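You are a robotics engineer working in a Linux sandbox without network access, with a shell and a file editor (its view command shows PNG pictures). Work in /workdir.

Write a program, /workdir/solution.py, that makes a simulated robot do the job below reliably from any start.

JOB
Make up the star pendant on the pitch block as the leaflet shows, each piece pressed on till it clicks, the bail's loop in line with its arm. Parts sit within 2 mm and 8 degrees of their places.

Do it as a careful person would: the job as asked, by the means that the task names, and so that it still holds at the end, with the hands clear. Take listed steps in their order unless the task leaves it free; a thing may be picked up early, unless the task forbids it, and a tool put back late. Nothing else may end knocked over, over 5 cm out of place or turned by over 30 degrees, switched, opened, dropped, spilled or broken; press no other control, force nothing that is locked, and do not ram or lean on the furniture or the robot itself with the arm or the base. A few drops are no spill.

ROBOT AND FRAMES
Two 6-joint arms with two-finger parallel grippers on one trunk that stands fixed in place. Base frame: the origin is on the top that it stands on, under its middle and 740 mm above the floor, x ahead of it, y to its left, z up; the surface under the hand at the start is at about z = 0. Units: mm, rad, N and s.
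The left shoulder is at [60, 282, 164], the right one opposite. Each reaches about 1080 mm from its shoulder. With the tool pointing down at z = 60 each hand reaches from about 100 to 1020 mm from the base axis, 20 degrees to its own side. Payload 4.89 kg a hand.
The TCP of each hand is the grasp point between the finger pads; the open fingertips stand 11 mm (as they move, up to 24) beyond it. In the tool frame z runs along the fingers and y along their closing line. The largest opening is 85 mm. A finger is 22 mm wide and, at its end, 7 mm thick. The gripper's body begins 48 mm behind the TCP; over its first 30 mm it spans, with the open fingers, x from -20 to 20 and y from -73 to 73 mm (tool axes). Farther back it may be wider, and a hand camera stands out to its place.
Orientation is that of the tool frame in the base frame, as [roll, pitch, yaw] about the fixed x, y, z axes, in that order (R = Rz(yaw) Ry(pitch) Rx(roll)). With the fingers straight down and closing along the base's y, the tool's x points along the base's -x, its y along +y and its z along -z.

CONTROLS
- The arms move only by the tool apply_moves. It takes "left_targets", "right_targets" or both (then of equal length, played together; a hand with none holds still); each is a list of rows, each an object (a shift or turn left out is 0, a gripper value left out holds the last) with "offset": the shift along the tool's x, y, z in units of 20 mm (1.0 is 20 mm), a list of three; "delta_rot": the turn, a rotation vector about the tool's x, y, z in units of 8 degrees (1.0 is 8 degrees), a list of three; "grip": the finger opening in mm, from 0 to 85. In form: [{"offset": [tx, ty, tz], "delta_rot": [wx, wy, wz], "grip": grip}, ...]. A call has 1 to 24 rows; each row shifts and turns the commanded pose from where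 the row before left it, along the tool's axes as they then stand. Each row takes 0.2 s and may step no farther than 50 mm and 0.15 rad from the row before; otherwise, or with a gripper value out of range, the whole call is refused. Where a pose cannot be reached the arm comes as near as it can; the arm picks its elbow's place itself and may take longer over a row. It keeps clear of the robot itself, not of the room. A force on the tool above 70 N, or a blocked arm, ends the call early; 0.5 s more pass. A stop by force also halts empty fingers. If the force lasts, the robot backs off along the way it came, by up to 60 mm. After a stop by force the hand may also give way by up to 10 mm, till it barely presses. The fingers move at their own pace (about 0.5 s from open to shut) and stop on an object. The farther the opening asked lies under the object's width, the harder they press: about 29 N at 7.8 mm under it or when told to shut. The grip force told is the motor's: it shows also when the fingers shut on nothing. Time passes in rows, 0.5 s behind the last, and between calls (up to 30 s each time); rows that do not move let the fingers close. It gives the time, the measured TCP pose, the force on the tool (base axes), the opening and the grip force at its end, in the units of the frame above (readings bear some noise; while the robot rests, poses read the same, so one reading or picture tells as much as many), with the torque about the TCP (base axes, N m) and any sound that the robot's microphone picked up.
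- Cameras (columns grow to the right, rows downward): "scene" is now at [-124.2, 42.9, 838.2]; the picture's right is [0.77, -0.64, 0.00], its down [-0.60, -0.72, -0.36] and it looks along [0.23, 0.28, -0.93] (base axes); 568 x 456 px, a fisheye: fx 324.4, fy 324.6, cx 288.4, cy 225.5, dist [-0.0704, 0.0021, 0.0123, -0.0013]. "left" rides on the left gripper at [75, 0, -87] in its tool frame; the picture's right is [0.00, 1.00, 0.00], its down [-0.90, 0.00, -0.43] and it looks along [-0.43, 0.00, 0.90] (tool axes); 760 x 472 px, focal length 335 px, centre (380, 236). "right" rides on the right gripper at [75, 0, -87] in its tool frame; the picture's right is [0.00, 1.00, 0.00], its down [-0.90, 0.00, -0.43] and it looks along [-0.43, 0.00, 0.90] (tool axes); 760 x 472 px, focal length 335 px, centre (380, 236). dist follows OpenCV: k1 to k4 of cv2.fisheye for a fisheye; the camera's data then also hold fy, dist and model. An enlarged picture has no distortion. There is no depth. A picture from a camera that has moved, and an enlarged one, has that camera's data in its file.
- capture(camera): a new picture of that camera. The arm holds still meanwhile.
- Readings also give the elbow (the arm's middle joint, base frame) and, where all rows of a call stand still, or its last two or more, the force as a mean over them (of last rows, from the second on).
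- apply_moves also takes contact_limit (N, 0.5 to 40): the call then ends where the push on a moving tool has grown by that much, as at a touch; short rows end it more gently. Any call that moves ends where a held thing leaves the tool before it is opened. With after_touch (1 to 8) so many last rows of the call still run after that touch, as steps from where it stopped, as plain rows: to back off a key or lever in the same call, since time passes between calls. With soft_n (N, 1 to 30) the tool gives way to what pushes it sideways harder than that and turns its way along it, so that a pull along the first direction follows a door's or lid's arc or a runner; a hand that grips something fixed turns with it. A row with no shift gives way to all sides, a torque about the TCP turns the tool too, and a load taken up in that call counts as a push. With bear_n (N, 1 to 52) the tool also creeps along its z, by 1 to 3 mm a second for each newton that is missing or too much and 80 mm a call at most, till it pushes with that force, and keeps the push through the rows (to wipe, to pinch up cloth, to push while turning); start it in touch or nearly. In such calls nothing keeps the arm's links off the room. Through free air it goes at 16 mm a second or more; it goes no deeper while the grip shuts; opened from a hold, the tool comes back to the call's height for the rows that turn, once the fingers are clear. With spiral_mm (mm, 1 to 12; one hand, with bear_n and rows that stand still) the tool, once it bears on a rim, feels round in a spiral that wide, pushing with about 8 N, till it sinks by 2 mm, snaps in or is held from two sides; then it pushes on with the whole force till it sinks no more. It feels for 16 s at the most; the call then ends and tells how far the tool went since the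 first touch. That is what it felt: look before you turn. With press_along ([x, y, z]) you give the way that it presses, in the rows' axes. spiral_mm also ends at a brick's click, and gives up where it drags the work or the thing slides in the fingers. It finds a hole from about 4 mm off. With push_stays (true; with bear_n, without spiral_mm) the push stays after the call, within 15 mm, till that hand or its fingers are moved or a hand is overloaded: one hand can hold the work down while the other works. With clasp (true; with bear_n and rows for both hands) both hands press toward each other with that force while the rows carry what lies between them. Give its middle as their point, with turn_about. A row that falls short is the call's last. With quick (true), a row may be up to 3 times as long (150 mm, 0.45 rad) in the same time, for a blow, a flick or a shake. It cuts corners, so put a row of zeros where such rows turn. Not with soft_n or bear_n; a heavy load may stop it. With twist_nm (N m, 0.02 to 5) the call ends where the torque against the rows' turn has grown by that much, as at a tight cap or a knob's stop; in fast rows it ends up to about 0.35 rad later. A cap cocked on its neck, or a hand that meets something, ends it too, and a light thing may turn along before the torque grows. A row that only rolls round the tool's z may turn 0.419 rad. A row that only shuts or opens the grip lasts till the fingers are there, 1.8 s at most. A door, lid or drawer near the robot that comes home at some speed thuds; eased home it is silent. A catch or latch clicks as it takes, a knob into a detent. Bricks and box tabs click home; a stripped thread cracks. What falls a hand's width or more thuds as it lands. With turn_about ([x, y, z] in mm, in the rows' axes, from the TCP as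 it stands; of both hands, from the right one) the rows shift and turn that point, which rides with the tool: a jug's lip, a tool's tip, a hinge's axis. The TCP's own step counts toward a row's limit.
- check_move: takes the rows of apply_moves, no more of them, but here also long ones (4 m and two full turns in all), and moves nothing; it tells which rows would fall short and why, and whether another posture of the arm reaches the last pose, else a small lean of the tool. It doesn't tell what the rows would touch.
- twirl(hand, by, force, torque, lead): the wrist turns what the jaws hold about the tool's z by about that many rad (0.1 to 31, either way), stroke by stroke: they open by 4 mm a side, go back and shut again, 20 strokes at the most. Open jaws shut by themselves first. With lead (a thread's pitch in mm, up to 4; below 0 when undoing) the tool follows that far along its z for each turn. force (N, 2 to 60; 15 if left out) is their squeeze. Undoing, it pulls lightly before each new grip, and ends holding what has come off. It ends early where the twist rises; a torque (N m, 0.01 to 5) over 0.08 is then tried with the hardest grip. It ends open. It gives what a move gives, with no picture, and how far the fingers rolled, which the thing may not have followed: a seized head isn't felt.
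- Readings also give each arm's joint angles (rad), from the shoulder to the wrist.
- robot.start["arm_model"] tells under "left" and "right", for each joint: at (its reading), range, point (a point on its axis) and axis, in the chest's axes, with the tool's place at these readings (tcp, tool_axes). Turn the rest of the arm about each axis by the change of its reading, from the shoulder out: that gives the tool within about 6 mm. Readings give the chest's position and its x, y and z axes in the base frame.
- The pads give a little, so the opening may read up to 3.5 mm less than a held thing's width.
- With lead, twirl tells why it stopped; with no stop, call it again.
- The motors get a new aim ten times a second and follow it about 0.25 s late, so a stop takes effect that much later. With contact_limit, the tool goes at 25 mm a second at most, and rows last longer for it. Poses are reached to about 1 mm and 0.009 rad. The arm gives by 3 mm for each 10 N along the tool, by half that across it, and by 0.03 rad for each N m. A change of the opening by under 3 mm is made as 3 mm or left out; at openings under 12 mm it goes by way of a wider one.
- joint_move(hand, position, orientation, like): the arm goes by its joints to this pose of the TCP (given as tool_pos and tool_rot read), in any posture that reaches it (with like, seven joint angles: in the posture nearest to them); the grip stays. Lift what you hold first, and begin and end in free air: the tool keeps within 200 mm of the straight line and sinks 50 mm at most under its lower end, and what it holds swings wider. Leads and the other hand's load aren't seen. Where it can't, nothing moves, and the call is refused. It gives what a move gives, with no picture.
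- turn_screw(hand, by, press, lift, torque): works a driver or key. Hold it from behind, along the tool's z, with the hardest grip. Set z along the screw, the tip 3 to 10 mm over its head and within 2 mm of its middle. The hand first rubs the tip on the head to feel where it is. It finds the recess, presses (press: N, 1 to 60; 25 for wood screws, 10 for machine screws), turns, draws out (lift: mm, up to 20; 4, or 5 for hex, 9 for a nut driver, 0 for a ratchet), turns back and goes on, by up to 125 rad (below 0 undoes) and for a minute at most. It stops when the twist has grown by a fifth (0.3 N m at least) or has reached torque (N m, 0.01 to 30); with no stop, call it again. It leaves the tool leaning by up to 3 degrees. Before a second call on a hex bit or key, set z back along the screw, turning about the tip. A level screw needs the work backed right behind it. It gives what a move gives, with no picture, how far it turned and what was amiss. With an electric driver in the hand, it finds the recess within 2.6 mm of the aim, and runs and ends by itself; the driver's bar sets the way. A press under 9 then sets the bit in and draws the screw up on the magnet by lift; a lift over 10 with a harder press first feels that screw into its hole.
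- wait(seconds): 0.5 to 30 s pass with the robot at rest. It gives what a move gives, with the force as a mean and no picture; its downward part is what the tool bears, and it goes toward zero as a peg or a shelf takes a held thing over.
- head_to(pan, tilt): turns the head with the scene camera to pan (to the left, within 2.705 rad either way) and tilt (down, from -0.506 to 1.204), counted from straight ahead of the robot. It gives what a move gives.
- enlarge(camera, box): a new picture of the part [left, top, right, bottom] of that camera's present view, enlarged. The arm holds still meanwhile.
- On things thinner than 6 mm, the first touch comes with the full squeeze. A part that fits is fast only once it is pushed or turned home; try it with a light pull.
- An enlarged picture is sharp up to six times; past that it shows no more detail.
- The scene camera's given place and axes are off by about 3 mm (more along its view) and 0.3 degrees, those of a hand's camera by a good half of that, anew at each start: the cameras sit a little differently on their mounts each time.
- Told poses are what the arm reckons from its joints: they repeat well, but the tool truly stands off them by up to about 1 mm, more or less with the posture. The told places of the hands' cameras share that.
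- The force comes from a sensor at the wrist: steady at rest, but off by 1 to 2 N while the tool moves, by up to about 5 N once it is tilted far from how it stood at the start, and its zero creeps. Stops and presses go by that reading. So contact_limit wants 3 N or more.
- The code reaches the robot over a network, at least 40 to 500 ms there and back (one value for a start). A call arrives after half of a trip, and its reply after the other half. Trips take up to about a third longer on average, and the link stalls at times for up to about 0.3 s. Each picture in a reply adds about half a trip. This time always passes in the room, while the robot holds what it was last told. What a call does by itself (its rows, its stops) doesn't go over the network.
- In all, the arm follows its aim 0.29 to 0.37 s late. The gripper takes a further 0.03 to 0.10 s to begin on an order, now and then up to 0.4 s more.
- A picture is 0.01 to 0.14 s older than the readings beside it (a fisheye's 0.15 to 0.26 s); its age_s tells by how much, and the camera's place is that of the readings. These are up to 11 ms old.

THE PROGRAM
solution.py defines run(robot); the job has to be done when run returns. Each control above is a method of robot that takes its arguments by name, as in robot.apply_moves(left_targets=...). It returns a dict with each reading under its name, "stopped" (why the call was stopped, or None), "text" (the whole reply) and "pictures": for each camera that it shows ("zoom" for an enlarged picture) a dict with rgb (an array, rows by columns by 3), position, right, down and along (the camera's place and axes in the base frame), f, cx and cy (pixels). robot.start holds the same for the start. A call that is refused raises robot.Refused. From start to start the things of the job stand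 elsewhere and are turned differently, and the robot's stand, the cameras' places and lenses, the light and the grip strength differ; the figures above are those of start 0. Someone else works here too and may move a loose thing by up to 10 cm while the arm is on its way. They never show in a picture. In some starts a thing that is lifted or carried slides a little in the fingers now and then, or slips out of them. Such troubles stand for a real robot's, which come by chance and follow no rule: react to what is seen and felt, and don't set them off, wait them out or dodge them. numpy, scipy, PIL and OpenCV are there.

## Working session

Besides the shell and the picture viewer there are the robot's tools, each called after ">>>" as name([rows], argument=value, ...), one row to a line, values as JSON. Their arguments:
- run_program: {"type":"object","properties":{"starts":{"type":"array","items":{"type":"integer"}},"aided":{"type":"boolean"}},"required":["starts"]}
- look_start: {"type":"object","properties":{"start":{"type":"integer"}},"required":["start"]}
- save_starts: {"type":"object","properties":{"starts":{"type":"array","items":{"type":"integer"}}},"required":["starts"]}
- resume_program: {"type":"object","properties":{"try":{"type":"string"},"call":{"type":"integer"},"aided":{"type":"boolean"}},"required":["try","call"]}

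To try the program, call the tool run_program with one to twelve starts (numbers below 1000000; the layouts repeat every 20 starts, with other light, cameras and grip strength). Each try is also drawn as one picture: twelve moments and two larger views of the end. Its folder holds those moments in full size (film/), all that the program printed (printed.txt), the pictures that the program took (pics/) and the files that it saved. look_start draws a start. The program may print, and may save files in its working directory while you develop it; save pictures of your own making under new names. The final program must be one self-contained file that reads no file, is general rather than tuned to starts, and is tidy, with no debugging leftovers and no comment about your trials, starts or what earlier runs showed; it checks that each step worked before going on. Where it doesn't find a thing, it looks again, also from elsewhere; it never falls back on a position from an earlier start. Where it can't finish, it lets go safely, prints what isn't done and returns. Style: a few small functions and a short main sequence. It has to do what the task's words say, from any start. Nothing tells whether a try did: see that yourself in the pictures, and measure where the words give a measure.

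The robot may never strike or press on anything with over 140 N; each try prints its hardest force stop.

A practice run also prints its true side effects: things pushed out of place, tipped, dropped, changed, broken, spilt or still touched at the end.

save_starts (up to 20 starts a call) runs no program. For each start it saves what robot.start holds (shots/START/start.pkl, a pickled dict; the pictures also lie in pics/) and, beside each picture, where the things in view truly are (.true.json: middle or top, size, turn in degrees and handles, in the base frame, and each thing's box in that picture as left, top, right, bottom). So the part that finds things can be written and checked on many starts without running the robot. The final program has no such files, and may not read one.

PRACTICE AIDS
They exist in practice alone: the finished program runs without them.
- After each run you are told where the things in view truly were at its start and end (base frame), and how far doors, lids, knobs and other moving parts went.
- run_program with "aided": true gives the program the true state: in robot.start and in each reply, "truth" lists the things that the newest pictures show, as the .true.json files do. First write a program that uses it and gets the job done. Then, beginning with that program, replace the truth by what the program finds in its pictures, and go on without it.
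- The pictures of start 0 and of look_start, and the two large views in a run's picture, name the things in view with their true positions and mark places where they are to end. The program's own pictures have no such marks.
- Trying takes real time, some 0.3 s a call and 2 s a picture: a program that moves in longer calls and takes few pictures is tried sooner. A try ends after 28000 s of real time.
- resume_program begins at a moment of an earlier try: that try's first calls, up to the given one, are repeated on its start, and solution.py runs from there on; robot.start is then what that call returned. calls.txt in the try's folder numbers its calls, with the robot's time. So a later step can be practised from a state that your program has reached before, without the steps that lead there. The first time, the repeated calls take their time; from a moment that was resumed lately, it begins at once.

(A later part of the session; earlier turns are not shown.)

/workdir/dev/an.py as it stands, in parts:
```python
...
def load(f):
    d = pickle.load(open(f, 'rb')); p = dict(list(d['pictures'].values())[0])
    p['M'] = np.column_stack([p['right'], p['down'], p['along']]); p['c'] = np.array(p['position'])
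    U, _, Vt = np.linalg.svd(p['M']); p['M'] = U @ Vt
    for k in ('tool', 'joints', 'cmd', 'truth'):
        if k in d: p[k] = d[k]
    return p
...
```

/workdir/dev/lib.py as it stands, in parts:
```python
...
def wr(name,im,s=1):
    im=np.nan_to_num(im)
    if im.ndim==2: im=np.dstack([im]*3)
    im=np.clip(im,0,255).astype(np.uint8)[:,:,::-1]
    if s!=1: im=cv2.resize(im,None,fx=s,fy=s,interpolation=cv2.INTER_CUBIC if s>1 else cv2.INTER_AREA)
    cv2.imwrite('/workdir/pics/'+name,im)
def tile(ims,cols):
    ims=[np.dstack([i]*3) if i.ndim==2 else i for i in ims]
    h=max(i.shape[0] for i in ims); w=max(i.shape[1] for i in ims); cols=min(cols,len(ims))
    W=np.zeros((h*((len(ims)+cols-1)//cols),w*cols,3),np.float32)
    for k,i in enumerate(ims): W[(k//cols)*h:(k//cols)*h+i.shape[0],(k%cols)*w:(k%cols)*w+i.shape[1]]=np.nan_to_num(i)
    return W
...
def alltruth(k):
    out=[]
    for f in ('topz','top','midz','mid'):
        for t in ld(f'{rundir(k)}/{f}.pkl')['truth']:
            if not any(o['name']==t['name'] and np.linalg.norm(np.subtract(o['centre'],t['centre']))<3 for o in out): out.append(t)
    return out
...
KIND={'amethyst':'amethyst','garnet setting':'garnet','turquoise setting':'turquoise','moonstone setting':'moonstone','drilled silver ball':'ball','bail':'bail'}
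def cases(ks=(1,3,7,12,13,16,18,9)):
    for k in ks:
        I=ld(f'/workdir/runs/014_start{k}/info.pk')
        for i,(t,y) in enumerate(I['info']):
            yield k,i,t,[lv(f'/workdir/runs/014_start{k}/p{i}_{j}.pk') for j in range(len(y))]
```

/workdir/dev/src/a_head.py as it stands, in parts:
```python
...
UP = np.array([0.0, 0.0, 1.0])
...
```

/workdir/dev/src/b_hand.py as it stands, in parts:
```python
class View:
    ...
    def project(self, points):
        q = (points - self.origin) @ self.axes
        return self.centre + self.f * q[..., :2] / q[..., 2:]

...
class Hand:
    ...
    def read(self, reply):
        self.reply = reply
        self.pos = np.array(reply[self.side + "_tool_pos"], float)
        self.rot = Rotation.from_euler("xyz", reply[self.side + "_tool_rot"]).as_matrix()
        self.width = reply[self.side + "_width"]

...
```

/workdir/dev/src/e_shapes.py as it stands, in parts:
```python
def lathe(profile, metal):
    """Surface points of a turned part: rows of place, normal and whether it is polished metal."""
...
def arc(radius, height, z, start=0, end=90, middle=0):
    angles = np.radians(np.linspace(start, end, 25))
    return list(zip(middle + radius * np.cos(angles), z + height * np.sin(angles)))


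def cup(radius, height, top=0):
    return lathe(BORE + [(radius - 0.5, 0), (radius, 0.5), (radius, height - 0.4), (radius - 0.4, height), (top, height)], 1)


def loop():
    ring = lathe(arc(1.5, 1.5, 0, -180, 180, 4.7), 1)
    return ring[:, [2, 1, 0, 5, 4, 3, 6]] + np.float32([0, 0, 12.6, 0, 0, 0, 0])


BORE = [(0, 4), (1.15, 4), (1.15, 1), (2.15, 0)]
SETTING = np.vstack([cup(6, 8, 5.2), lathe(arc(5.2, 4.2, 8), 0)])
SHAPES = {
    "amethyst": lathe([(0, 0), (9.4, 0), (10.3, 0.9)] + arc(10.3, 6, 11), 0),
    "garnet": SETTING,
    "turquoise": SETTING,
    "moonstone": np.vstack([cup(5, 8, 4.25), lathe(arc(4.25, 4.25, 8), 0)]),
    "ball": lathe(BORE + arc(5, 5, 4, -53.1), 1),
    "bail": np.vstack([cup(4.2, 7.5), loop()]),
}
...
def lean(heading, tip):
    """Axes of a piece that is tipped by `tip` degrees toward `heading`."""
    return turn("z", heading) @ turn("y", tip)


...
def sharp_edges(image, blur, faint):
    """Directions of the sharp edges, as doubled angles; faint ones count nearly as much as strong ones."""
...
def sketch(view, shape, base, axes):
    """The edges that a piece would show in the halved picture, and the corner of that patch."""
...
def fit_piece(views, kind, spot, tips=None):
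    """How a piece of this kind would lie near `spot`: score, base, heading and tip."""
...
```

```bash
cd /workdir/dev; cat e9.py; echo ------; cat t6.py; echo ------; cat t10.py; echo -----; cat e5.py; echo ------; cat e6.py; echo -----; cat e8.py
```

```text
def run(robot):
    L, R = Hand(robot, 'left'), Hand(robot, 'right')
    for h in (L, R): h.move([*h.pos[:2], 390])
    L.move([400, 330, 420]); R.grip(40)
    R.move([310, 100, 360], 0, 10)
    v = R.look(R.pos, 1); dump('over', v)
    block, q1 = search_outline(v, PITCH, 23.5); star, q2 = search_outline(v, STAR, 14.3, avoid=block)
    tray, q3 = search_outline(v, FELT, 6, range(-180, 0, 2)); foot, q4 = search_outline(v, LEAFLET_FOOT, 0, range(-30, 31), 0.2)
    print(np.array([q1, q2, q3, q4]), block, star, tray, foot)
    R.move([block[0], block[1], 200], 0, 0)
    block, q = calibrate(R, block); print(block, q, R.mount)
    T = []
    for k, dx in enumerate((-50, 50)):
        R.move([tray[0], tray[1], 200], 0, 0)
        v = R.view(tray[:3] + [dx, 0, 0], 340, 2.2, 0, 15, 15); dump(f'tray{k}', v)
        for t in robot.enlarge(camera='right', box=[150, 100, 610, 400])['truth']:
            if t['size'][0] < 30 and not any(np.linalg.norm(np.subtract(o['centre'], t['centre'])) < 3 for o in T): T.append(t)
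    tray, q = fit_outline([v], darkness, FELT, tray); print(tray, q)
    obstacles = np.vstack([tray_parts(tray), leaflet_faces(foot), rim(block, 67, 78, 24)])
    R.move([tray[0], tray[1], 100], 0, 0)
    info = []
    for i, t in enumerate(T):
        p = np.array(t['centre']); yaws = viewpoints(obstacles, p, 3)
        if 'garnet' in t['name'] or 'turq' in t['name']: yaws = yaws[:2]
        for j, yaw in enumerate(yaws):
            if j == 0: R.move([*(R.pos[:2] + p[:2]) / 2 - [30, 0], 100], 0)
            dump(f'p{i}_{j}', R.view(p, 175, 6, yaw, 0, 25))
        info.append((t, yaws))
    save('info', dict(info=info, mount=R.mount, block=block, tray=tray, foot=foot, star=star))
    R.move([250, R.pos[1], 150], 0)
------
from lib import *
def disc(d): return cv2.getStructuringElement(cv2.MORPH_ELLIPSE,(d,d))
def spots(view):
    grid=plan_grid(view,9.0,260,0.5)
    rgb=view.sample(view.rgb,grid); inside=cv2.erode(np.isfinite(rgb[...,0]).astype(np.uint8),disc(9))>0
    rgb=np.nan_to_num(rgb); level=np.median(rgb[inside],0); rgb=rgb/level.mean()
    r,g,b=cv2.GaussianBlur(rgb,(0,0),1.0).transpose(2,0,1); tot=r+g+b+0.3
    maps={'garnet':(r-2.2*np.maximum(g,b))/tot,'turquoise':(np.minimum(g,b)-1.5*r)/tot,'amethyst':(np.minimum(r,b)-1.4*g)/tot}
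    out=[]
    for k,m in maps.items():
        m=cv2.GaussianBlur(np.clip(m,0,.05)/.05*inside,(0,0),6 if k!='amethyst' else 10)
        pk=(m==cv2.dilate(m,disc(21)))&(m>.1)
        out+=[(k,grid[i,j],m[i,j]) for i,j in zip(*np.nonzero(pk))]
    white=np.minimum(np.minimum(rgb[...,0],rgb[...,1]),rgb[...,2]*1.1)
    m=cv2.morphologyEx(white,cv2.MORPH_TOPHAT,disc(31))
    line=np.zeros_like(m)
    for a in range(0,180,15):
        k=np.zeros((51,51),np.uint8); d=np.rint(25*turn('z',a)[:2,0]).astype(int); cv2.line(k,tuple(25-d),tuple(25+d),1)
        line=np.maximum(line,cv2.morphologyEx(white,cv2.MORPH_OPEN,k))
    m=cv2.GaussianBlur(np.clip(white-line-.1,0,.6)*inside,(0,0),6)
    pk=(m==cv2.dilate(m,disc(21)))&(m>.03)
    out+=[('silver',grid[i,j],m[i,j]) for i,j in zip(*np.nonzero(pk))]
    return out
import time
for k in range(20):
    T=[t for t in alltruth(k) if t['size'][0]<30]; v=oldview(k,'topz'); t0=time.time(); S=spots(v); s=f'{k} {time.time()-t0:.1f}s'
    used=set(); res={}
    for kind,p,m in S:
        d=[np.linalg.norm(p[:2]-t['centre'][:2]) for t in T]; i=int(np.argmin(d))
        if d[i]<9:
            nm=T[i]['name'].replace('drilled silver ','')[:4]
            if kind=='silver' and nm in('garn','turq','amet'): continue
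            used.add(i); res.setdefault(kind[:4]+('' if kind[:4]==nm else ':'+nm),[]).append(f'{m:.2f}')
        elif kind!='silver' or m>.06: res.setdefault('FP'+kind[:4],[]).append(f'{m:.2f}')
    print(s,' '.join(f"{a}={','.join(sorted(b,reverse=True)[:6])}" for a,b in sorted(res.items())),'MISS',[(T[i]['name'],v.project(np.array(T[i]['centre'])).round()) for i in range(len(T)) if i not in used])
------
from lib import *
import time
cv2.setNumThreads(1)
for k,i,t,vs in cases(map(int,sys.argv[1:])):
    kind=KIND[t['name']]; c=np.array(t['centre']); spot=np.r_[c[:2],6. if t['foot_top_z'][0]>2 else 0.]; t0=time.time()
    s=f"{k}:{i} {kind[:4]} v{len(vs)} t{t['tilt']}"
    sc,base,h,tip=fit_piece(vs,kind,spot)
    b0,_=resting(kind,h,tip,spot)
    s+=f" -> {sc:.0f} tip {tip} d {np.round(base-b0,1)}"
    if tip or kind=='bail': s+=f" dh {(h-t['yaw']+180)%360-180:.0f}"
    other=[x for x in RESTS.get(kind,(0,90)) if (x==0)!=(tip==0)]
    s+=f" alt {fit_piece(vs,kind,spot,other)[0]:.0f}"
    if kind in('moonstone','ball','bail'): s+=' '+' '.join(f"{o[:4]} {fit_piece(vs,o,spot)[0]:.0f}" for o in ('moonstone','ball','bail') if o!=kind)
    print(s,f'{time.time()-t0:.0f}s',flush=True)
-----
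def run(robot):
    T = {t['name']: t for t in robot.start['truth']}
    L, R = Hand(robot, 'left'), Hand(robot, 'right')
    for h in (L, R): h.move([*h.pos[:2], 390])
    L.move([400, 330, 420]); R.move([330, -80, 390])
    b0 = np.r_[T['pitch block']['centre'][:2], 23.5, T['pitch block']['yaw']]
    bR, q = calibrate(R, b0); print('right', bR, q, R.mount)
    R.move([330, -80, 200], 0, 0); R.move([330, -300, 300])
    bL, q = calibrate(L, b0); print('left', bL, q, L.mount)
    s = np.r_[T['big silver star']['centre'][:2], 14.5, T['big silver star']['yaw']]
    views = [L.view(s[:3], 200, 1.7, 0, 10, 10), L.view(s[:3], 180, 1.6, 45, 0, 25)]
    s, q = fit_outline(views, brightness, STAR, s); print('star', s, q)
    yaw = s[3] + 90 + 45
    L.grip(34)
    at = [0, 0, fingertip(25)]
    L.move(s[:3] + UP * 15, yaw, 0, at); state(L); L.settle(s[:3] + UP * 15, at); state(L)
    L.move(s[:3] + UP * 1, at=at, step=4, contact_limit=4); state(L)
    L.grip(15); state(L, 'gripped')
    v = L.look(s[:3], 1.5); dump('held0', v)
    s, q = fit_outline([v], brightness, STAR, s, reaches=(1.5, .6)); print('star', s, q)
    at = L.rot.T @ (s[:3] - L.pos); dyaw = s[3] - yaw; print(at, dyaw)
    L.move(s[:3] + UP * 30, at=at, step=10); state(L)
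    L.move(bL[:3] + UP * 20, bL[3] - dyaw, at=at, step=25); state(L)
    L.move(bL[:3] + UP * 5, at=at, step=5); L.settle(bL[:3] + UP * 5, at); state(L)
    v = L.look(bL[:3], 1.5); dump('held1', v)
    L.move(bL[:3] - UP * 2, at=at, step=1, contact_limit=4); state(L, 'touch')
    L.play([{}] * 4, bear_n=20); state(L, 'press')
    dump('held2', L.look(bL[:3], 1.5))
    L.grip(32); state(L)
    L.move(L.pos + UP * 30)
    dump('seated', L.view(bL[:3], 200, 1.6, 0, 10, 10))
    save('state', dict(bR=bR, bL=bL, mR=R.mount, mL=L.mount))
    L.move([400, 330, 420], 0, 0)
    R.move([330, 0, 200])
    for k, p in enumerate([(0, 48), (0, 0), (0, -48), (33, 0), (-33, 0)]):
        p = placed(bR, [*p, 0])
        dump(f'pin{k}a', R.view(p, 150, 5, 0 if k > 2 else 90, 0, 0))
        dump(f'pin{k}b', R.view(p, 170, 5, 0 if k > 2 else 90, -20, 25))
    R.move([330, 0, 200], 0, 0)
------
def run(robot):
    R = Hand(robot, 'right'); R.mount = np.array([1.18,-3.43,-1.99,-0.45,-0.03,0.05])
    s = np.array([313.83, 141.4, 24.2, -86.97])
    print([k for k in robot.start])
    p = np.array([207., 31, 0]); at = np.array([0, 0, fingertip(12) + 1.5])
    R.grip(22)
    R.move(p + UP * 60, 90, at=at); R.move(p + UP * 3, at=at, step=15); R.settle(p + UP * 3, at); R.move(p, at=at, step=1); state(R)
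    R.grip(5); state(R); R.grip(22); R.move(p + UP * 20, at=at, step=10); R.move(p + UP * 20, 0, at=at)
    R.move(p + UP * 3, at=at, step=15); R.settle(p + UP * 3, at); R.move(p, at=at, step=1); state(R)
    R.grip(0); state(R); dump('g0', R.look(p, 5))
    R.move(p + UP * 60, at=at, step=20)
    pin = placed(s, [0, -25, 0]); print('pin', pin)
    R.move(pin + UP * 30, 3, at=at)
    for k, d in enumerate([(2.5, 0), (1.8, 0), (1.2, 0), (0, 1.8), (0, -1.8), (-1.8, 0), (-1.2, 0), (0, 0)]):
        q = pin + [*d, 0]
        R.move(q + UP * 6, at=at, step=6); R.settle(q + UP * 6, at); a = R.pos + R.rot @ at - pin
        if k == 7: dump('g1', R.look(pin, 5))
        st = R.move(q - UP * 2, at=at, step=0.5, contact_limit=3)
        R.play([{}] * 3)
        print(d, a, R.pos + R.rot @ at - pin, R.reply['right_ft_force'], bool(st), extra(R))
        if k < 7: R.move(R.pos + UP * 5, step=3)
    for f in (4, 8, 12, 16, 20, 25, 30):
        R.play([{}] * 4, bear_n=f); print(f, R.pos + R.rot @ at - pin, R.reply['right_ft_force'], extra(R), {k: v for k, v in R.reply.items() if 'sound' in k})
    print(R.reply['text']); print(list(R.reply))
    dump('g2', R.look(pin, 5))
    R.move(R.pos + UP * 2, step=1); R.play([{}] * 3); print('pull', R.pos + R.rot @ at - pin, R.reply['right_ft_force'])
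    R.grip(20); R.move(R.pos + UP * 30); dump('g3', R.view(pin, 150, 5, 0, -20, 25))
-----
def show(robot, name):
    for t in robot.capture(camera='right')['truth']:
        if name in t['name']: print(t['name'], t['centre'], t['yaw'], t['tilt'])
def run(robot):
    R = Hand(robot, 'right')
    off = np.array([.6, .6, 0])
    for name, c, psi, back, floor, w, stage, out in (('moon', [210, -65, 0], -147, 6.1, 0, 10, [330, -330, 0], 2), ('bail', [292, -65, 6], -121, 9.5, 6, 12.6, [330, -370, 0], 2)):
        d = turn('z', psi)[:, 0]
        base = c + off - back * d
        at = np.array([-11 - out, 0, fingertip(w)])
        R.grip(w + 6)
        R.move(base + UP * 60, (psi + 180), 0, at); R.move(base + UP * 5, at=at, step=15)
        dump(name + '0', R.look(base, 4))
        R.move(base - UP * 2, at=at, step=1, contact_limit=4); state(R, 'touch')
        R.move(R.pos + UP * 3); R.move(R.pos - UP * 2.4); state(R)
        R.grip(0); state(R); dump(name + '1', R.look(base, 4))
        R.move(base + UP * 60, at=at, step=15)
        stage = np.array(stage, float)
        at = at - [0, 0, 4]
        R.move(stage + UP * 80, 0, 0, at); state(R)
        print(robot.check_move(right_targets=R.rows_to(stage + UP * 40, 0, 77, at, 40))['text'])
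        R.move(stage + UP * 40, 0, 77, at); state(R); print(R.reply['right_joint angles'], R.reply['right_elbow'])
        R.move(stage + UP * 8, at=at, step=8); state(R)
        R.move(stage - UP * 2, at=at, step=1, contact_limit=3); state(R, 'touch'); print(R.pos + R.rot @ at)
        dump(name + '2', R.look(stage, 3))
        R.grip(w + 14); dump(name + '3', R.look(stage, 3))
        R.move(stage + UP * 60, at=at, step=10); R.move(stage + UP * 80, 0, 0, at)
        dump(name + '4', R.view(stage, 160, 4, 0, -20, 25)); show(robot, name)
        R.move(stage + UP * 100, 0, 0)
```

View /workdir/start0/pics/000_scene.png

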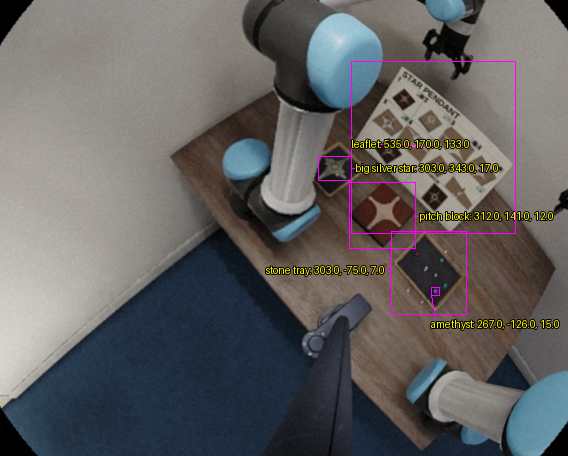

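```bash
cd /workdir/dev; ls ../runs | tail -30; ls ../runs/014_start1; cat show.py; python - <<'E'
from lib import *
for t in alltruth(1): print(t)
E
```

```text
005_start5
005_start6
005_start7
005_start8
005_start9
006_start11
006_start12
006_start13
006_start14
006_start15
006_start16
006_start17
006_start18
006_start19
007_start0
008_start0
008_start1
009_start0
010_start0
011_start0
012_start0
013_start0
014_start1
014_start12
014_start13
014_start16
014_start18
014_start3
014_start7
014_start9
calls.txt
film
film.png
info.pk
over.pk
p0_0.pk
p0_1.pk
p0_2.pk
p10_0.pk
p10_1.pk
p10_2.pk
p1_0.pk
p1_1.pk
p2_0.pk
p2_1.pk
p3_0.pk
p3_1.pk
p4_0.pk
p4_1.pk
p5_0.pk
p5_1.pk
p5_2.pk
p6_0.pk
p6_1.pk
p6_2.pk
p7_0.pk
p7_1.pk
p7_2.pk
p8_0.pk
p8_1.pk
p8_2.pk
p9_0.pk
p9_1.pk
p9_2.pk
pics
printed.txt
solution.py
tray0.pk
tray1.pk
import sys, pickle, numpy as np, cv2
# show.py out.png [-r] [-c cols] [-s scale] files...
a=sys.argv[1:]; out=a.pop(0); rot=False; cols=2; sc=1.0; gain=False
while a[0].startswith('-'):
    o=a.pop(0)
    if o=='-r': rot=True
    if o=='-g': gain=True
    if o=='-c': cols=int(a.pop(0))
    if o=='-s': sc=float(a.pop(0))
ims=[]
for f in a:
    if f.endswith('.pkl') or f.endswith('.pk'):
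        d=pickle.load(open(f,'rb')); p=list(d['pictures'].values())[0] if 'pictures' in d else d
        im=np.ascontiguousarray(p['rgb'][:,:,::-1])
    else: im=cv2.imread(f)
    if rot: im=np.ascontiguousarray(im[::-1,::-1])
    if gain: im=np.clip(im*(235./np.percentile(im,99.7)),0,255).astype(np.uint8)
    if sc!=1: im=cv2.resize(im,None,fx=sc,fy=sc,interpolation=cv2.INTER_CUBIC if sc>1 else cv2.INTER_AREA)
    cv2.putText(im,f.split('/')[-1].rsplit('.',1)[0],(3,12),0,0.45,(0,255,255),1)
    ims.append(im)
h=max(i.shape[0] for i in ims); w=max(i.shape[1] for i in ims); cols=min(cols,len(ims))
W=np.zeros((h*((len(ims)+cols-1)//cols),w*cols,3),np.uint8)
for k,i in enumerate(ims): W[(k//cols)*h:(k//cols)*h+i.shape[0],(k%cols)*w:(k%cols)*w+i.shape[1]]=i
cv2.imwrite(out,W); print(W.shape)
{'name': 'pitch block', 'centre': [303.0, 115.0, 12.0], 'size': [134.0, 156.0, 24.0], 'yaw': -83.0, 'tilt': 0, 'foot_top_z': [0.0, 24.0]}
{'name': 'big silver star', 'centre': [300.0, 307.0, 17.0], 'size': [102.0, 132.0, 8.0], 'yaw': -90.0, 'tilt': 0, 'foot_top_z': [13.0, 21.0]}
{'name': 'amethyst', 'centre': [362.0, -21.0, 15.0], 'size': [21.0, 21.0, 17.0], 'yaw': -33.0, 'tilt': 0, 'foot_top_z': [6.0, 23.0]}
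{'name': 'garnet setting', 'centre': [314.0, -54.0, 12.0], 'size': [12.0, 12.0, 12.0], 'yaw': 81.0, 'tilt': 0, 'foot_top_z': [6.0, 18.0]}
{'name': 'garnet setting', 'centre': [216.0, 2.0, 6.0], 'size': [12.0, 12.0, 12.0], 'yaw': -84.0, 'tilt': 0, 'foot_top_z': [0.0, 12.0]}
{'name': 'turquoise setting', 'centre': [242.0, -134.0, 12.0], 'size': [12.0, 12.0, 12.0], 'yaw': 116.0, 'tilt': 0, 'foot_top_z': [6.0, 18.0]}
{'name': 'turquoise setting', 'centre': [274.0, -93.0, 12.0], 'size': [12.0, 12.0, 12.0], 'yaw': 86.0, 'tilt': 0, 'foot_top_z': [6.0, 18.0]}
{'name': 'moonstone setting', 'centre': [212.0, -28.0, 5.0], 'size': [10.0, 10.0, 12.0], 'yaw': -164.0, 'tilt': 90, 'foot_top_z': [0.0, 10.0]}
{'name': 'drilled silver ball', 'centre': [283.0, -80.0, 11.0], 'size': [10.0, 10.0, 9.0], 'yaw': 111.0, 'tilt': 85, 'foot_top_z': [4.0, 18.0]}
{'name': 'drilled silver ball', 'centre': [357.0, -179.0, 4.0], 'size': [10.0, 10.0, 9.0], 'yaw': -176.0, 'tilt': 0, 'foot_top_z': [0.0, 9.0]}
{'name': 'drilled silver ball', 'centre': [363.0, -85.0, 10.0], 'size': [10.0, 10.0, 9.0], 'yaw': 158.0, 'tilt': 0, 'foot_top_z': [6.0, 15.0]}
{'name': 'drilled silver ball', 'centre': [274.0, -137.0, 10.0], 'size': [10.0, 10.0, 9.0], 'yaw': -69.0, 'tilt': 0, 'foot_top_z': [6.0, 15.0]}
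{'name': 'bail', 'centre': [277.0, -42.0, 9.0], 'size': [8.0, 15.0, 20.0], 'yaw': 128.0, 'tilt': 101, 'foot_top_z': [3.0, 16.0]}
{'name': 'stone tray', 'centre': [303.0, -75.0, 7.0], 'size': [190.0, 150.0, 13.0], 'yaw': -90.0, 'tilt': 0, 'foot_top_z': [0.0, 13.0]}
{'name': 'leaflet', 'centre': [543.0, 162.0, 133.0], 'size': [420.0, 193.0, 265.0], 'yaw': -78.0, 'tilt': 0, 'foot_top_z': [0.0, 265.0]}
{'name': 'plate tray', 'centre': [301.0, 307.0, 7.0], 'size': [130.0, 160.0, 13.0], 'yaw': -90.0, 'tilt': 0, 'foot_top_z': [0.0, 13.0]}
```

```bash
cd /workdir/dev; python show.py ../pics/a.png -r -g -c 2 ../runs/014_start1/over.pk ../runs/014_start1/tray0.pk ../runs/014_start7/tray0.pk ../runs/014_start16/tray0.pk; python - <<'E'
from lib import *
ims=[]
for k,i,t,vs in cases((1,7)):
    if t['name'] in('drilled silver ball',):
        for v in vs:
            c=v.project(np.array(t['centre'])).astype(int); im=v.rgb[max(c[1]-90,0):c[1]+90,max(c[0]-90,0):c[0]+90][::-1,::-1].copy()
            im=np.clip(im*235/np.percentile(im,99.7),0,255)
            cv2.putText(im,f"{k}:{i} t{t['tilt']}",(3,12),0,.45,(255,255,0),1); ims.append(im)
wr('b.png',tile(ims,6),1.3)
E
```

```text
(944, 1520, 3)
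```

View /workdir/pics/a.png

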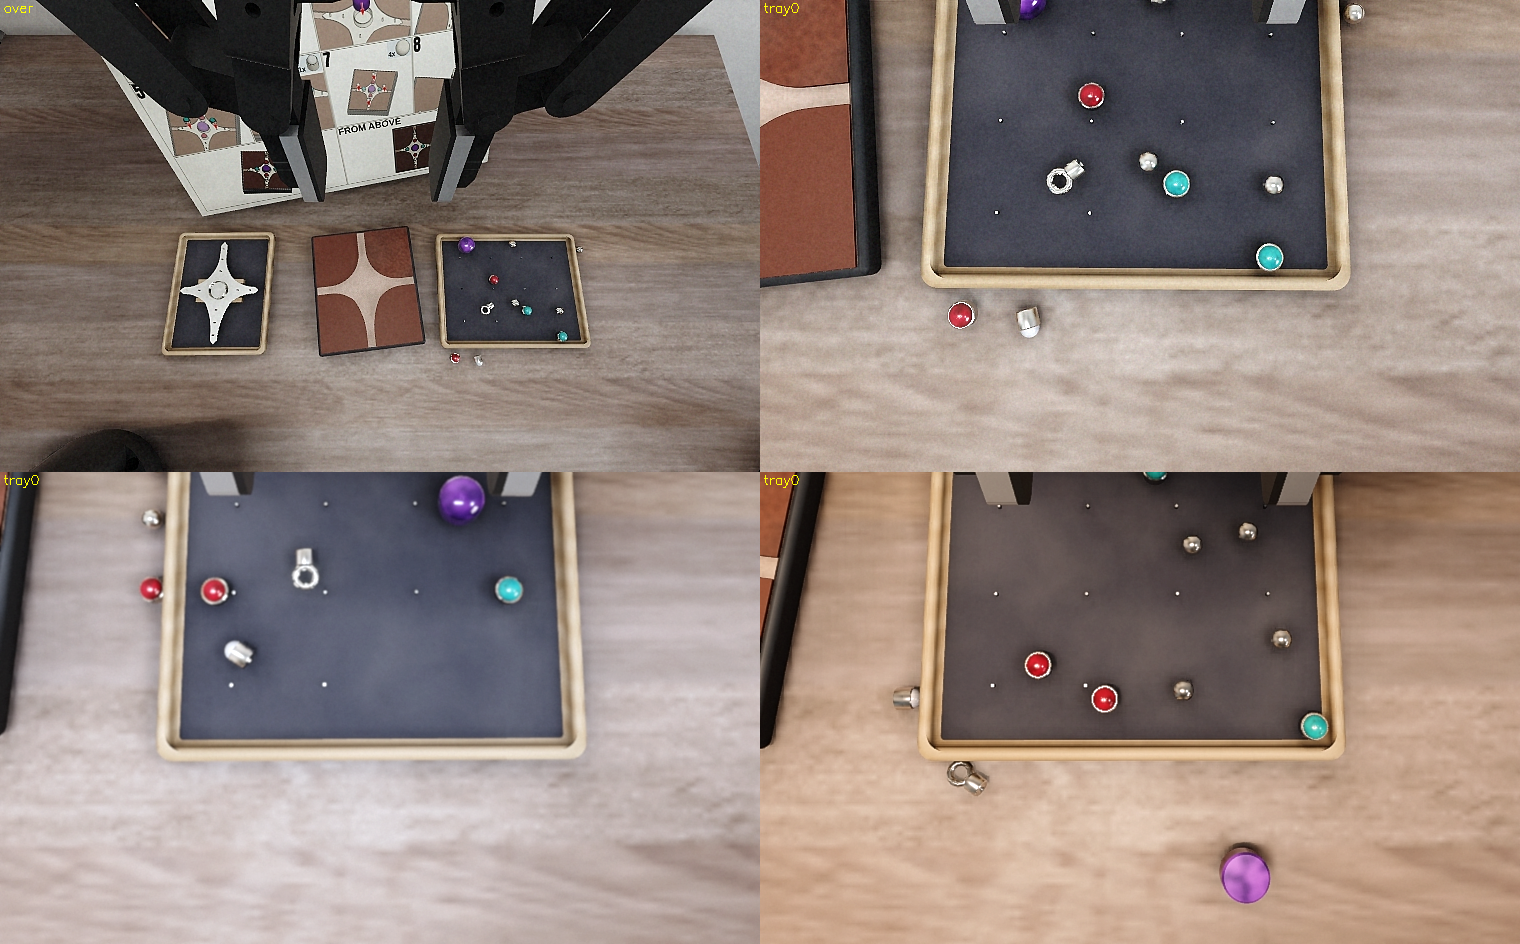

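View /workdir/pics/b.png

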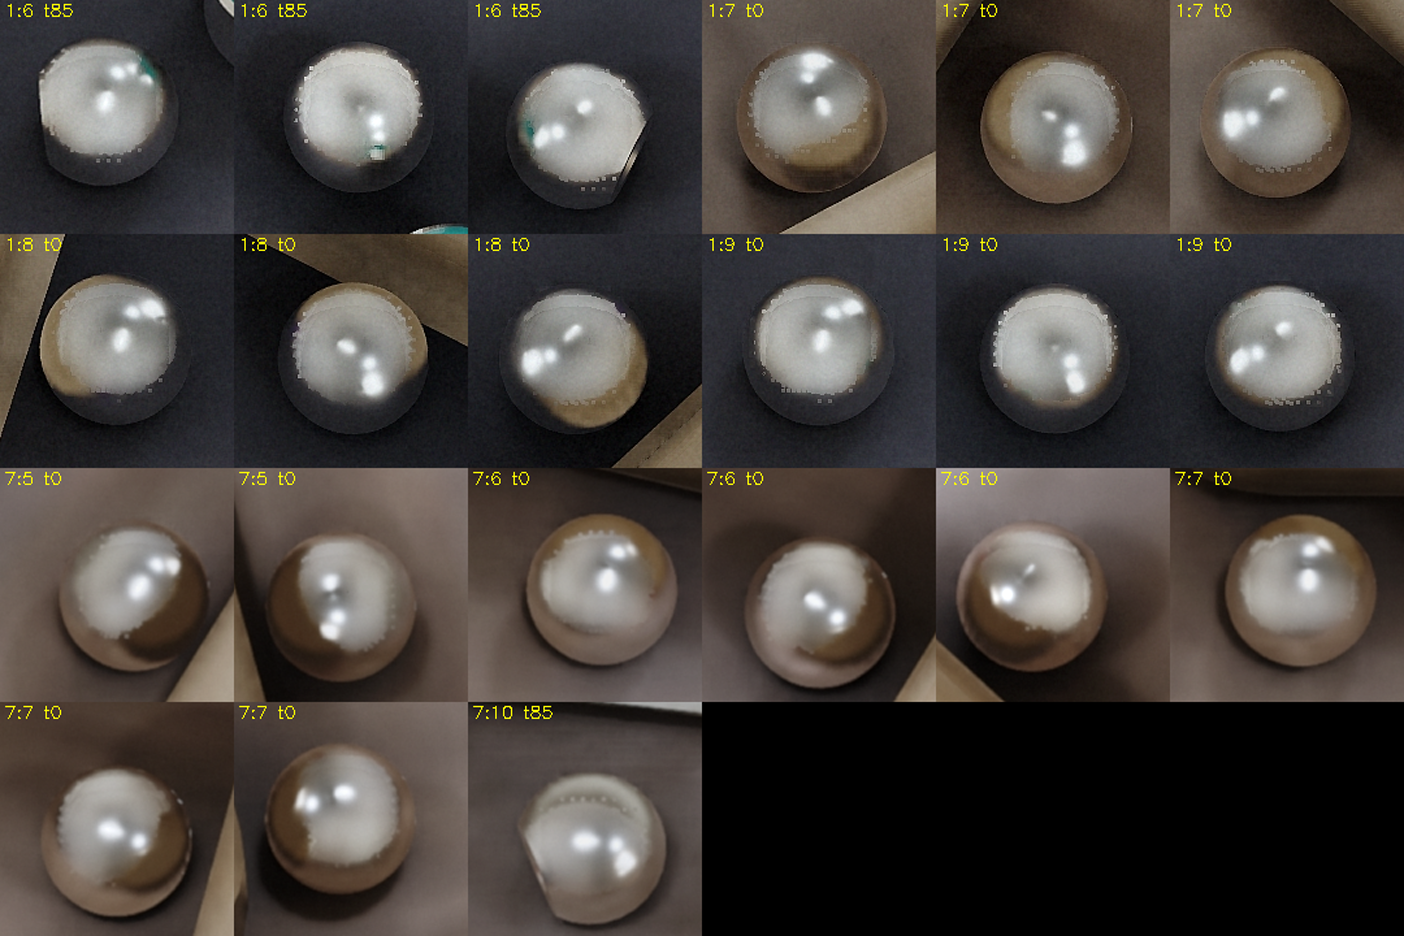

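```bash
cd /workdir/dev; ls -la --time-style=full-iso ../runs/014_start*/over.pk ../runs/014_start*/info.pk | awk '{print $7,$9}'; python - <<'E'
import pickle,numpy as np
s=pickle.load(open('/workdir/shots/0/start.pkl','rb')) if __import__('os').path.exists('/workdir/shots/0/start.pkl') else None
if s:
    print(s.keys()); print([j['range'] for j in s['arm_model']['right']['joints']] if 'joints' in s['arm_model']['right'] else s['arm_model']['right'])
E
python - <<'E'
import re
p='/workdir/dev/src/e_shapes.py'
s=open(p).read()
s=s.replace("arc(1.5, 1.5, 0, -180, 180, 4.7)","arc(1.35, 1.35, 0, -180, 180, 4.7)")
s=s.replace("cup(6, 8, 5.2), lathe(arc(5.2, 4.2, 8), 0)","cup(6, 7.5, 5.2), lathe(arc(5.2, 4.7, 7.5), 0)")
s=s.replace("(9.4, 0), (10.3, 0.9)] + arc(10.3, 6, 11)","(9.5, 0), (10.3, 0.8)] + arc(10.3, 6.15, 10.2)")
s=s.replace("cup(5, 8, 4.25), lathe(arc(4.25, 4.25, 8), 0)","cup(4.92, 7.85, 4.3), lathe(arc(4.3, 4.25, 7.85), 0)")
s=s.replace("arc(5, 5, 4, -53.1)","arc(4.92, 4.92, 4, -54.4)")
s=s.replace("cup(4.2, 7.5)","cup(4.12, 7.7)")
open(p,'w').write(s)
E
cat > t13.py <<'E'
from lib import *
cv2.setNumThreads(1)
def field(v,bl=1.1,fa=.008): return cv2.resize(sharp_edges(np.log(v.rgb + 15), bl, fa), (380, 236), interpolation=cv2.INTER_AREA)
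def slack(vs,F,kind,base,axes,pen,r=1):
    tot=[]
    for v,f in zip(vs,F):
        p,c=sketch(v,SHAPES[kind],base,axes); h,w=p.shape[:2]
        if min(c)<r or c[1]+h+r>236: tot.append(0); continue
        sc=cv2.matchTemplate(f[c[1]-r:c[1]+h+r,c[0]-r:c[0]+w+r].astype(np.float32),p.astype(np.float32),cv2.TM_CCORR)
        tot.append(sc.max()-pen*np.linalg.norm(p,axis=-1).sum())
    return np.mean(tot)
for k,i,t,vs in cases(map(int,sys.argv[1:])):
    kind=KIND[t['name']]
    if kind!='ball': continue
    c=np.array(t['centre']); spot=np.r_[c[:2],6. if t['foot_top_z'][0]>2 else 0.]
    sc,base,h,tip=fit_piece(vs,kind,spot,(0,)); cen=base+UP*4
    F=[field(v) for v in vs]
    s=f"{k}:{i} v{len(vs)} t{t['tilt']} {sc:.0f} z {cen[2]-spot[2]:.1f}"
    for pen in (.12,.25):
        up=slack(vs,F,kind,base,np.eye(3),pen)
        alt=max((slack(vs,F,kind,cen-4*lean(h,tp)[:,2],lean(h,tp),pen),h,tp) for tp in (60,75,90,105,120,150,180) for h in range(0,360,15))
        s+=f" | up {up:.0f} alt {alt[0]-up:+.1f} {alt[1:]}"
    print(s,flush=True)
E
(python t13.py 1 3 7 9 > /tmp/a.txt & python t13.py 12 13 16 18 > /tmp/b.txt; wait; cat /tmp/a.txt /tmp/b.txt)
```

```text
07:52:15.039603118 ../runs/014_start1/info.pk
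07:49:35.715598942 ../runs/014_start1/over.pk
07:51:51.345592730 ../runs/014_start12/info.pk
07:49:09.915867775 ../runs/014_start12/over.pk
07:52:20.408271245 ../runs/014_start13/info.pk
07:49:35.917967408 ../runs/014_start13/over.pk
07:52:03.363282503 ../runs/014_start16/info.pk
07:49:12.686502978 ../runs/014_start16/over.pk
07:52:08.959866845 ../runs/014_start18/info.pk
07:49:31.339979212 ../runs/014_start18/over.pk
07:52:07.164585120 ../runs/014_start3/info.pk
07:49:34.325590922 ../runs/014_start3/over.pk
07:51:39.780061290 ../runs/014_start7/info.pk
07:49:09.289592046 ../runs/014_start7/over.pk
07:51:48.299790883 ../runs/014_start9/info.pk
07:49:09.534053188 ../runs/014_start9/over.pk
dict_keys(['stopped', 'text', 'time_s', 'left_tool_pos', 'left_tool_rot', 'left_ft_force', 'left_torque', 'left_width', 'left_gripper_force', 'left_joint angles', 'left_elbow', 'right_tool_pos', 'right_tool_rot', 'right_ft_force', 'right_torque', 'right_width', 'right_gripper_force', 'right_joint angles', 'right_elbow', 'chest position', 'chest axes', 'head pan, tilt', 'pictures', 'arm_model'])
{'at': [0.10559, -0.06336, 0.0, 1.62211, 1.5591, 1.5708, 0.10507], 'range': [[-2.96706, 2.96706], [-1.65806, 1.95477], [0.0, 0.0], [0.03491, 2.86234], [-1.15192, 4.76475], [-2.96706, 2.96706], [-3.05433, 3.05433]], 'point': [[60.0, -420.0, 0.0], [45.4, -282.8, 0.0], [45.4, -282.8, 0.0], [32.5, -415.9, 424.2], [422.3, -374.5, 428.9], [408.9, -248.2, 428.9], [508.4, -237.7, 329.0]], 'axis': [[0.0, 0.0, 1.0], [-0.1055, 0.9944, 0.0], [0.0, 0.0, 0.0], [-0.1055, 0.9944, 0.0], [0.1055, -0.9944, 0.0], [-0.9944, -0.1055, -0.0004], [0.0004, 0.0, -1.0]], 'slides': [False, False, False, False, False, False, False], 'tcp': [508.4, -237.7, 186.9], 'tool_axes': [[-1.0, -0.0006, -0.0004], [-0.0006, 1.0, 0.0], [0.0004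, 0.0, -1.0]]}
1:6 v3 t85 4 z 3.8 | up 7 alt +2.9 (195, 90) | up -31 alt +3.8 (210, 90)
1:7 v3 t0 16 z 3.3 | up 18 alt +0.8 (195, 60) | up -19 alt +0.8 (195, 60)
1:8 v3 t0 13 z 3.3 | up 21 alt +0.4 (195, 60) | up -17 alt +0.4 (195, 60)
1:9 v3 t0 13 z 3.4 | up 16 alt +0.6 (45, 90) | up -21 alt +0.5 (210, 60)
3:5 v3 t0 20 z 3.1 | up 28 alt +0.3 (210, 60) | up -9 alt +0.5 (210, 60)
3:6 v3 t0 22 z 2.8 | up 30 alt -0.2 (210, 60) | up -7 alt +0.1 (210, 60)
3:9 v3 t0 27 z 2.9 | up 33 alt -1.3 (270, 105) | up -3 alt -1.2 (195, 60)
3:10 v3 t0 13 z 2.7 | up 19 alt +2.1 (300, 60) | up -19 alt +2.2 (300, 60)
7:5 v2 t0 30 z 1.9 | up 38 alt +3.2 (240, 60) | up 1 alt +3.3 (240, 60)
7:6 v3 t0 47 z 1.9 | up 51 alt -2.9 (195, 60) | up 14 alt -2.8 (195, 60)
7:7 v3 t0 39 z 2.0 | up 44 alt +1.2 (75, 60) | up 7 alt +1.1 (75, 60)
7:10 v1 t85 21 z 5.5 | up 23 alt +6.6 (285, 90) | up -15 alt +7.5 (285, 90)
9:6 v3 t0 17 z 1.9 | up 28 alt -0.5 (15, 90) | up -9 alt -0.2 (210, 60)
9:7 v2 t0 32 z 1.7 | up 47 alt +0.0 (165, 75) | up 10 alt +0.2 (165, 75)
9:8 v3 t0 24 z 1.7 | up 33 alt -1.2 (315, 60) | up -3 alt -1.0 (315, 60)
9:9 v3 t0 23 z 1.7 | up 27 alt +1.0 (15, 90) | up -9 alt +0.7 (330, 60)
12:6 v3 t0 18 z 2.8 | up 23 alt +1.2 (180, 90) | up -14 alt +1.1 (225, 60)
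12:7 v2 t0 9 z 3.1 | up 9 alt +3.0 (120, 75) | up -27 alt +3.3 (120, 75)
12:8 v3 t0 19 z 3.0 | up 24 alt +0.6 (30, 75) | up -13 alt +1.0 (60, 60)
12:9 v3 t0 13 z 3.0 | up 16 alt +1.4 (120, 60) | up -21 alt +1.7 (120, 60)
13:6 v3 t0 21 z 1.9 | up 27 alt +1.0 (270, 60) | up -9 alt +1.0 (270, 60)
13:7 v3 t0 15 z 2.4 | up 17 alt +2.0 (45, 105) | up -19 alt +1.1 (135, 60)
13:8 v2 t0 18 z 1.9 | up 19 alt +6.7 (90, 60) | up -18 alt +6.2 (90, 60)
13:9 v3 t0 16 z 1.7 | up 20 alt +3.4 (45, 90) | up -17 alt +1.5 (45, 90)
16:6 v3 t0 28 z 2.9 | up 29 alt +1.1 (15, 90) | up -7 alt +0.6 (180, 60)
16:7 v3 t0 18 z 3.5 | up 20 alt +2.2 (105, 60) | up -17 alt +2.6 (105, 60)
16:8 v3 t0 28 z 2.9 | up 30 alt +1.1 (180, 60) | up -7 alt +1.1 (180, 60)
16:9 v2 t0 32 z 2.6 | up 38 alt +0.3 (240, 60) | up 1 alt +0.6 (240, 60)
18:6 v3 t0 20 z 2.3 | up 24 alt +0.2 (225, 60) | up -12 alt +0.4 (225, 60)
18:7 v3 t0 36 z 2.5 | up 36 alt +1.2 (225, 60) | up -0 alt +1.3 (225, 60)
18:8 v3 t0 17 z 2.8 | up 19 alt +2.7 (45, 75) | up -16 alt +2.8 (45, 75)
18:10 v3 t0 17 z 2.4 | up 19 alt +1.3 (240, 90) | up -17 alt +1.1 (210, 60)
```

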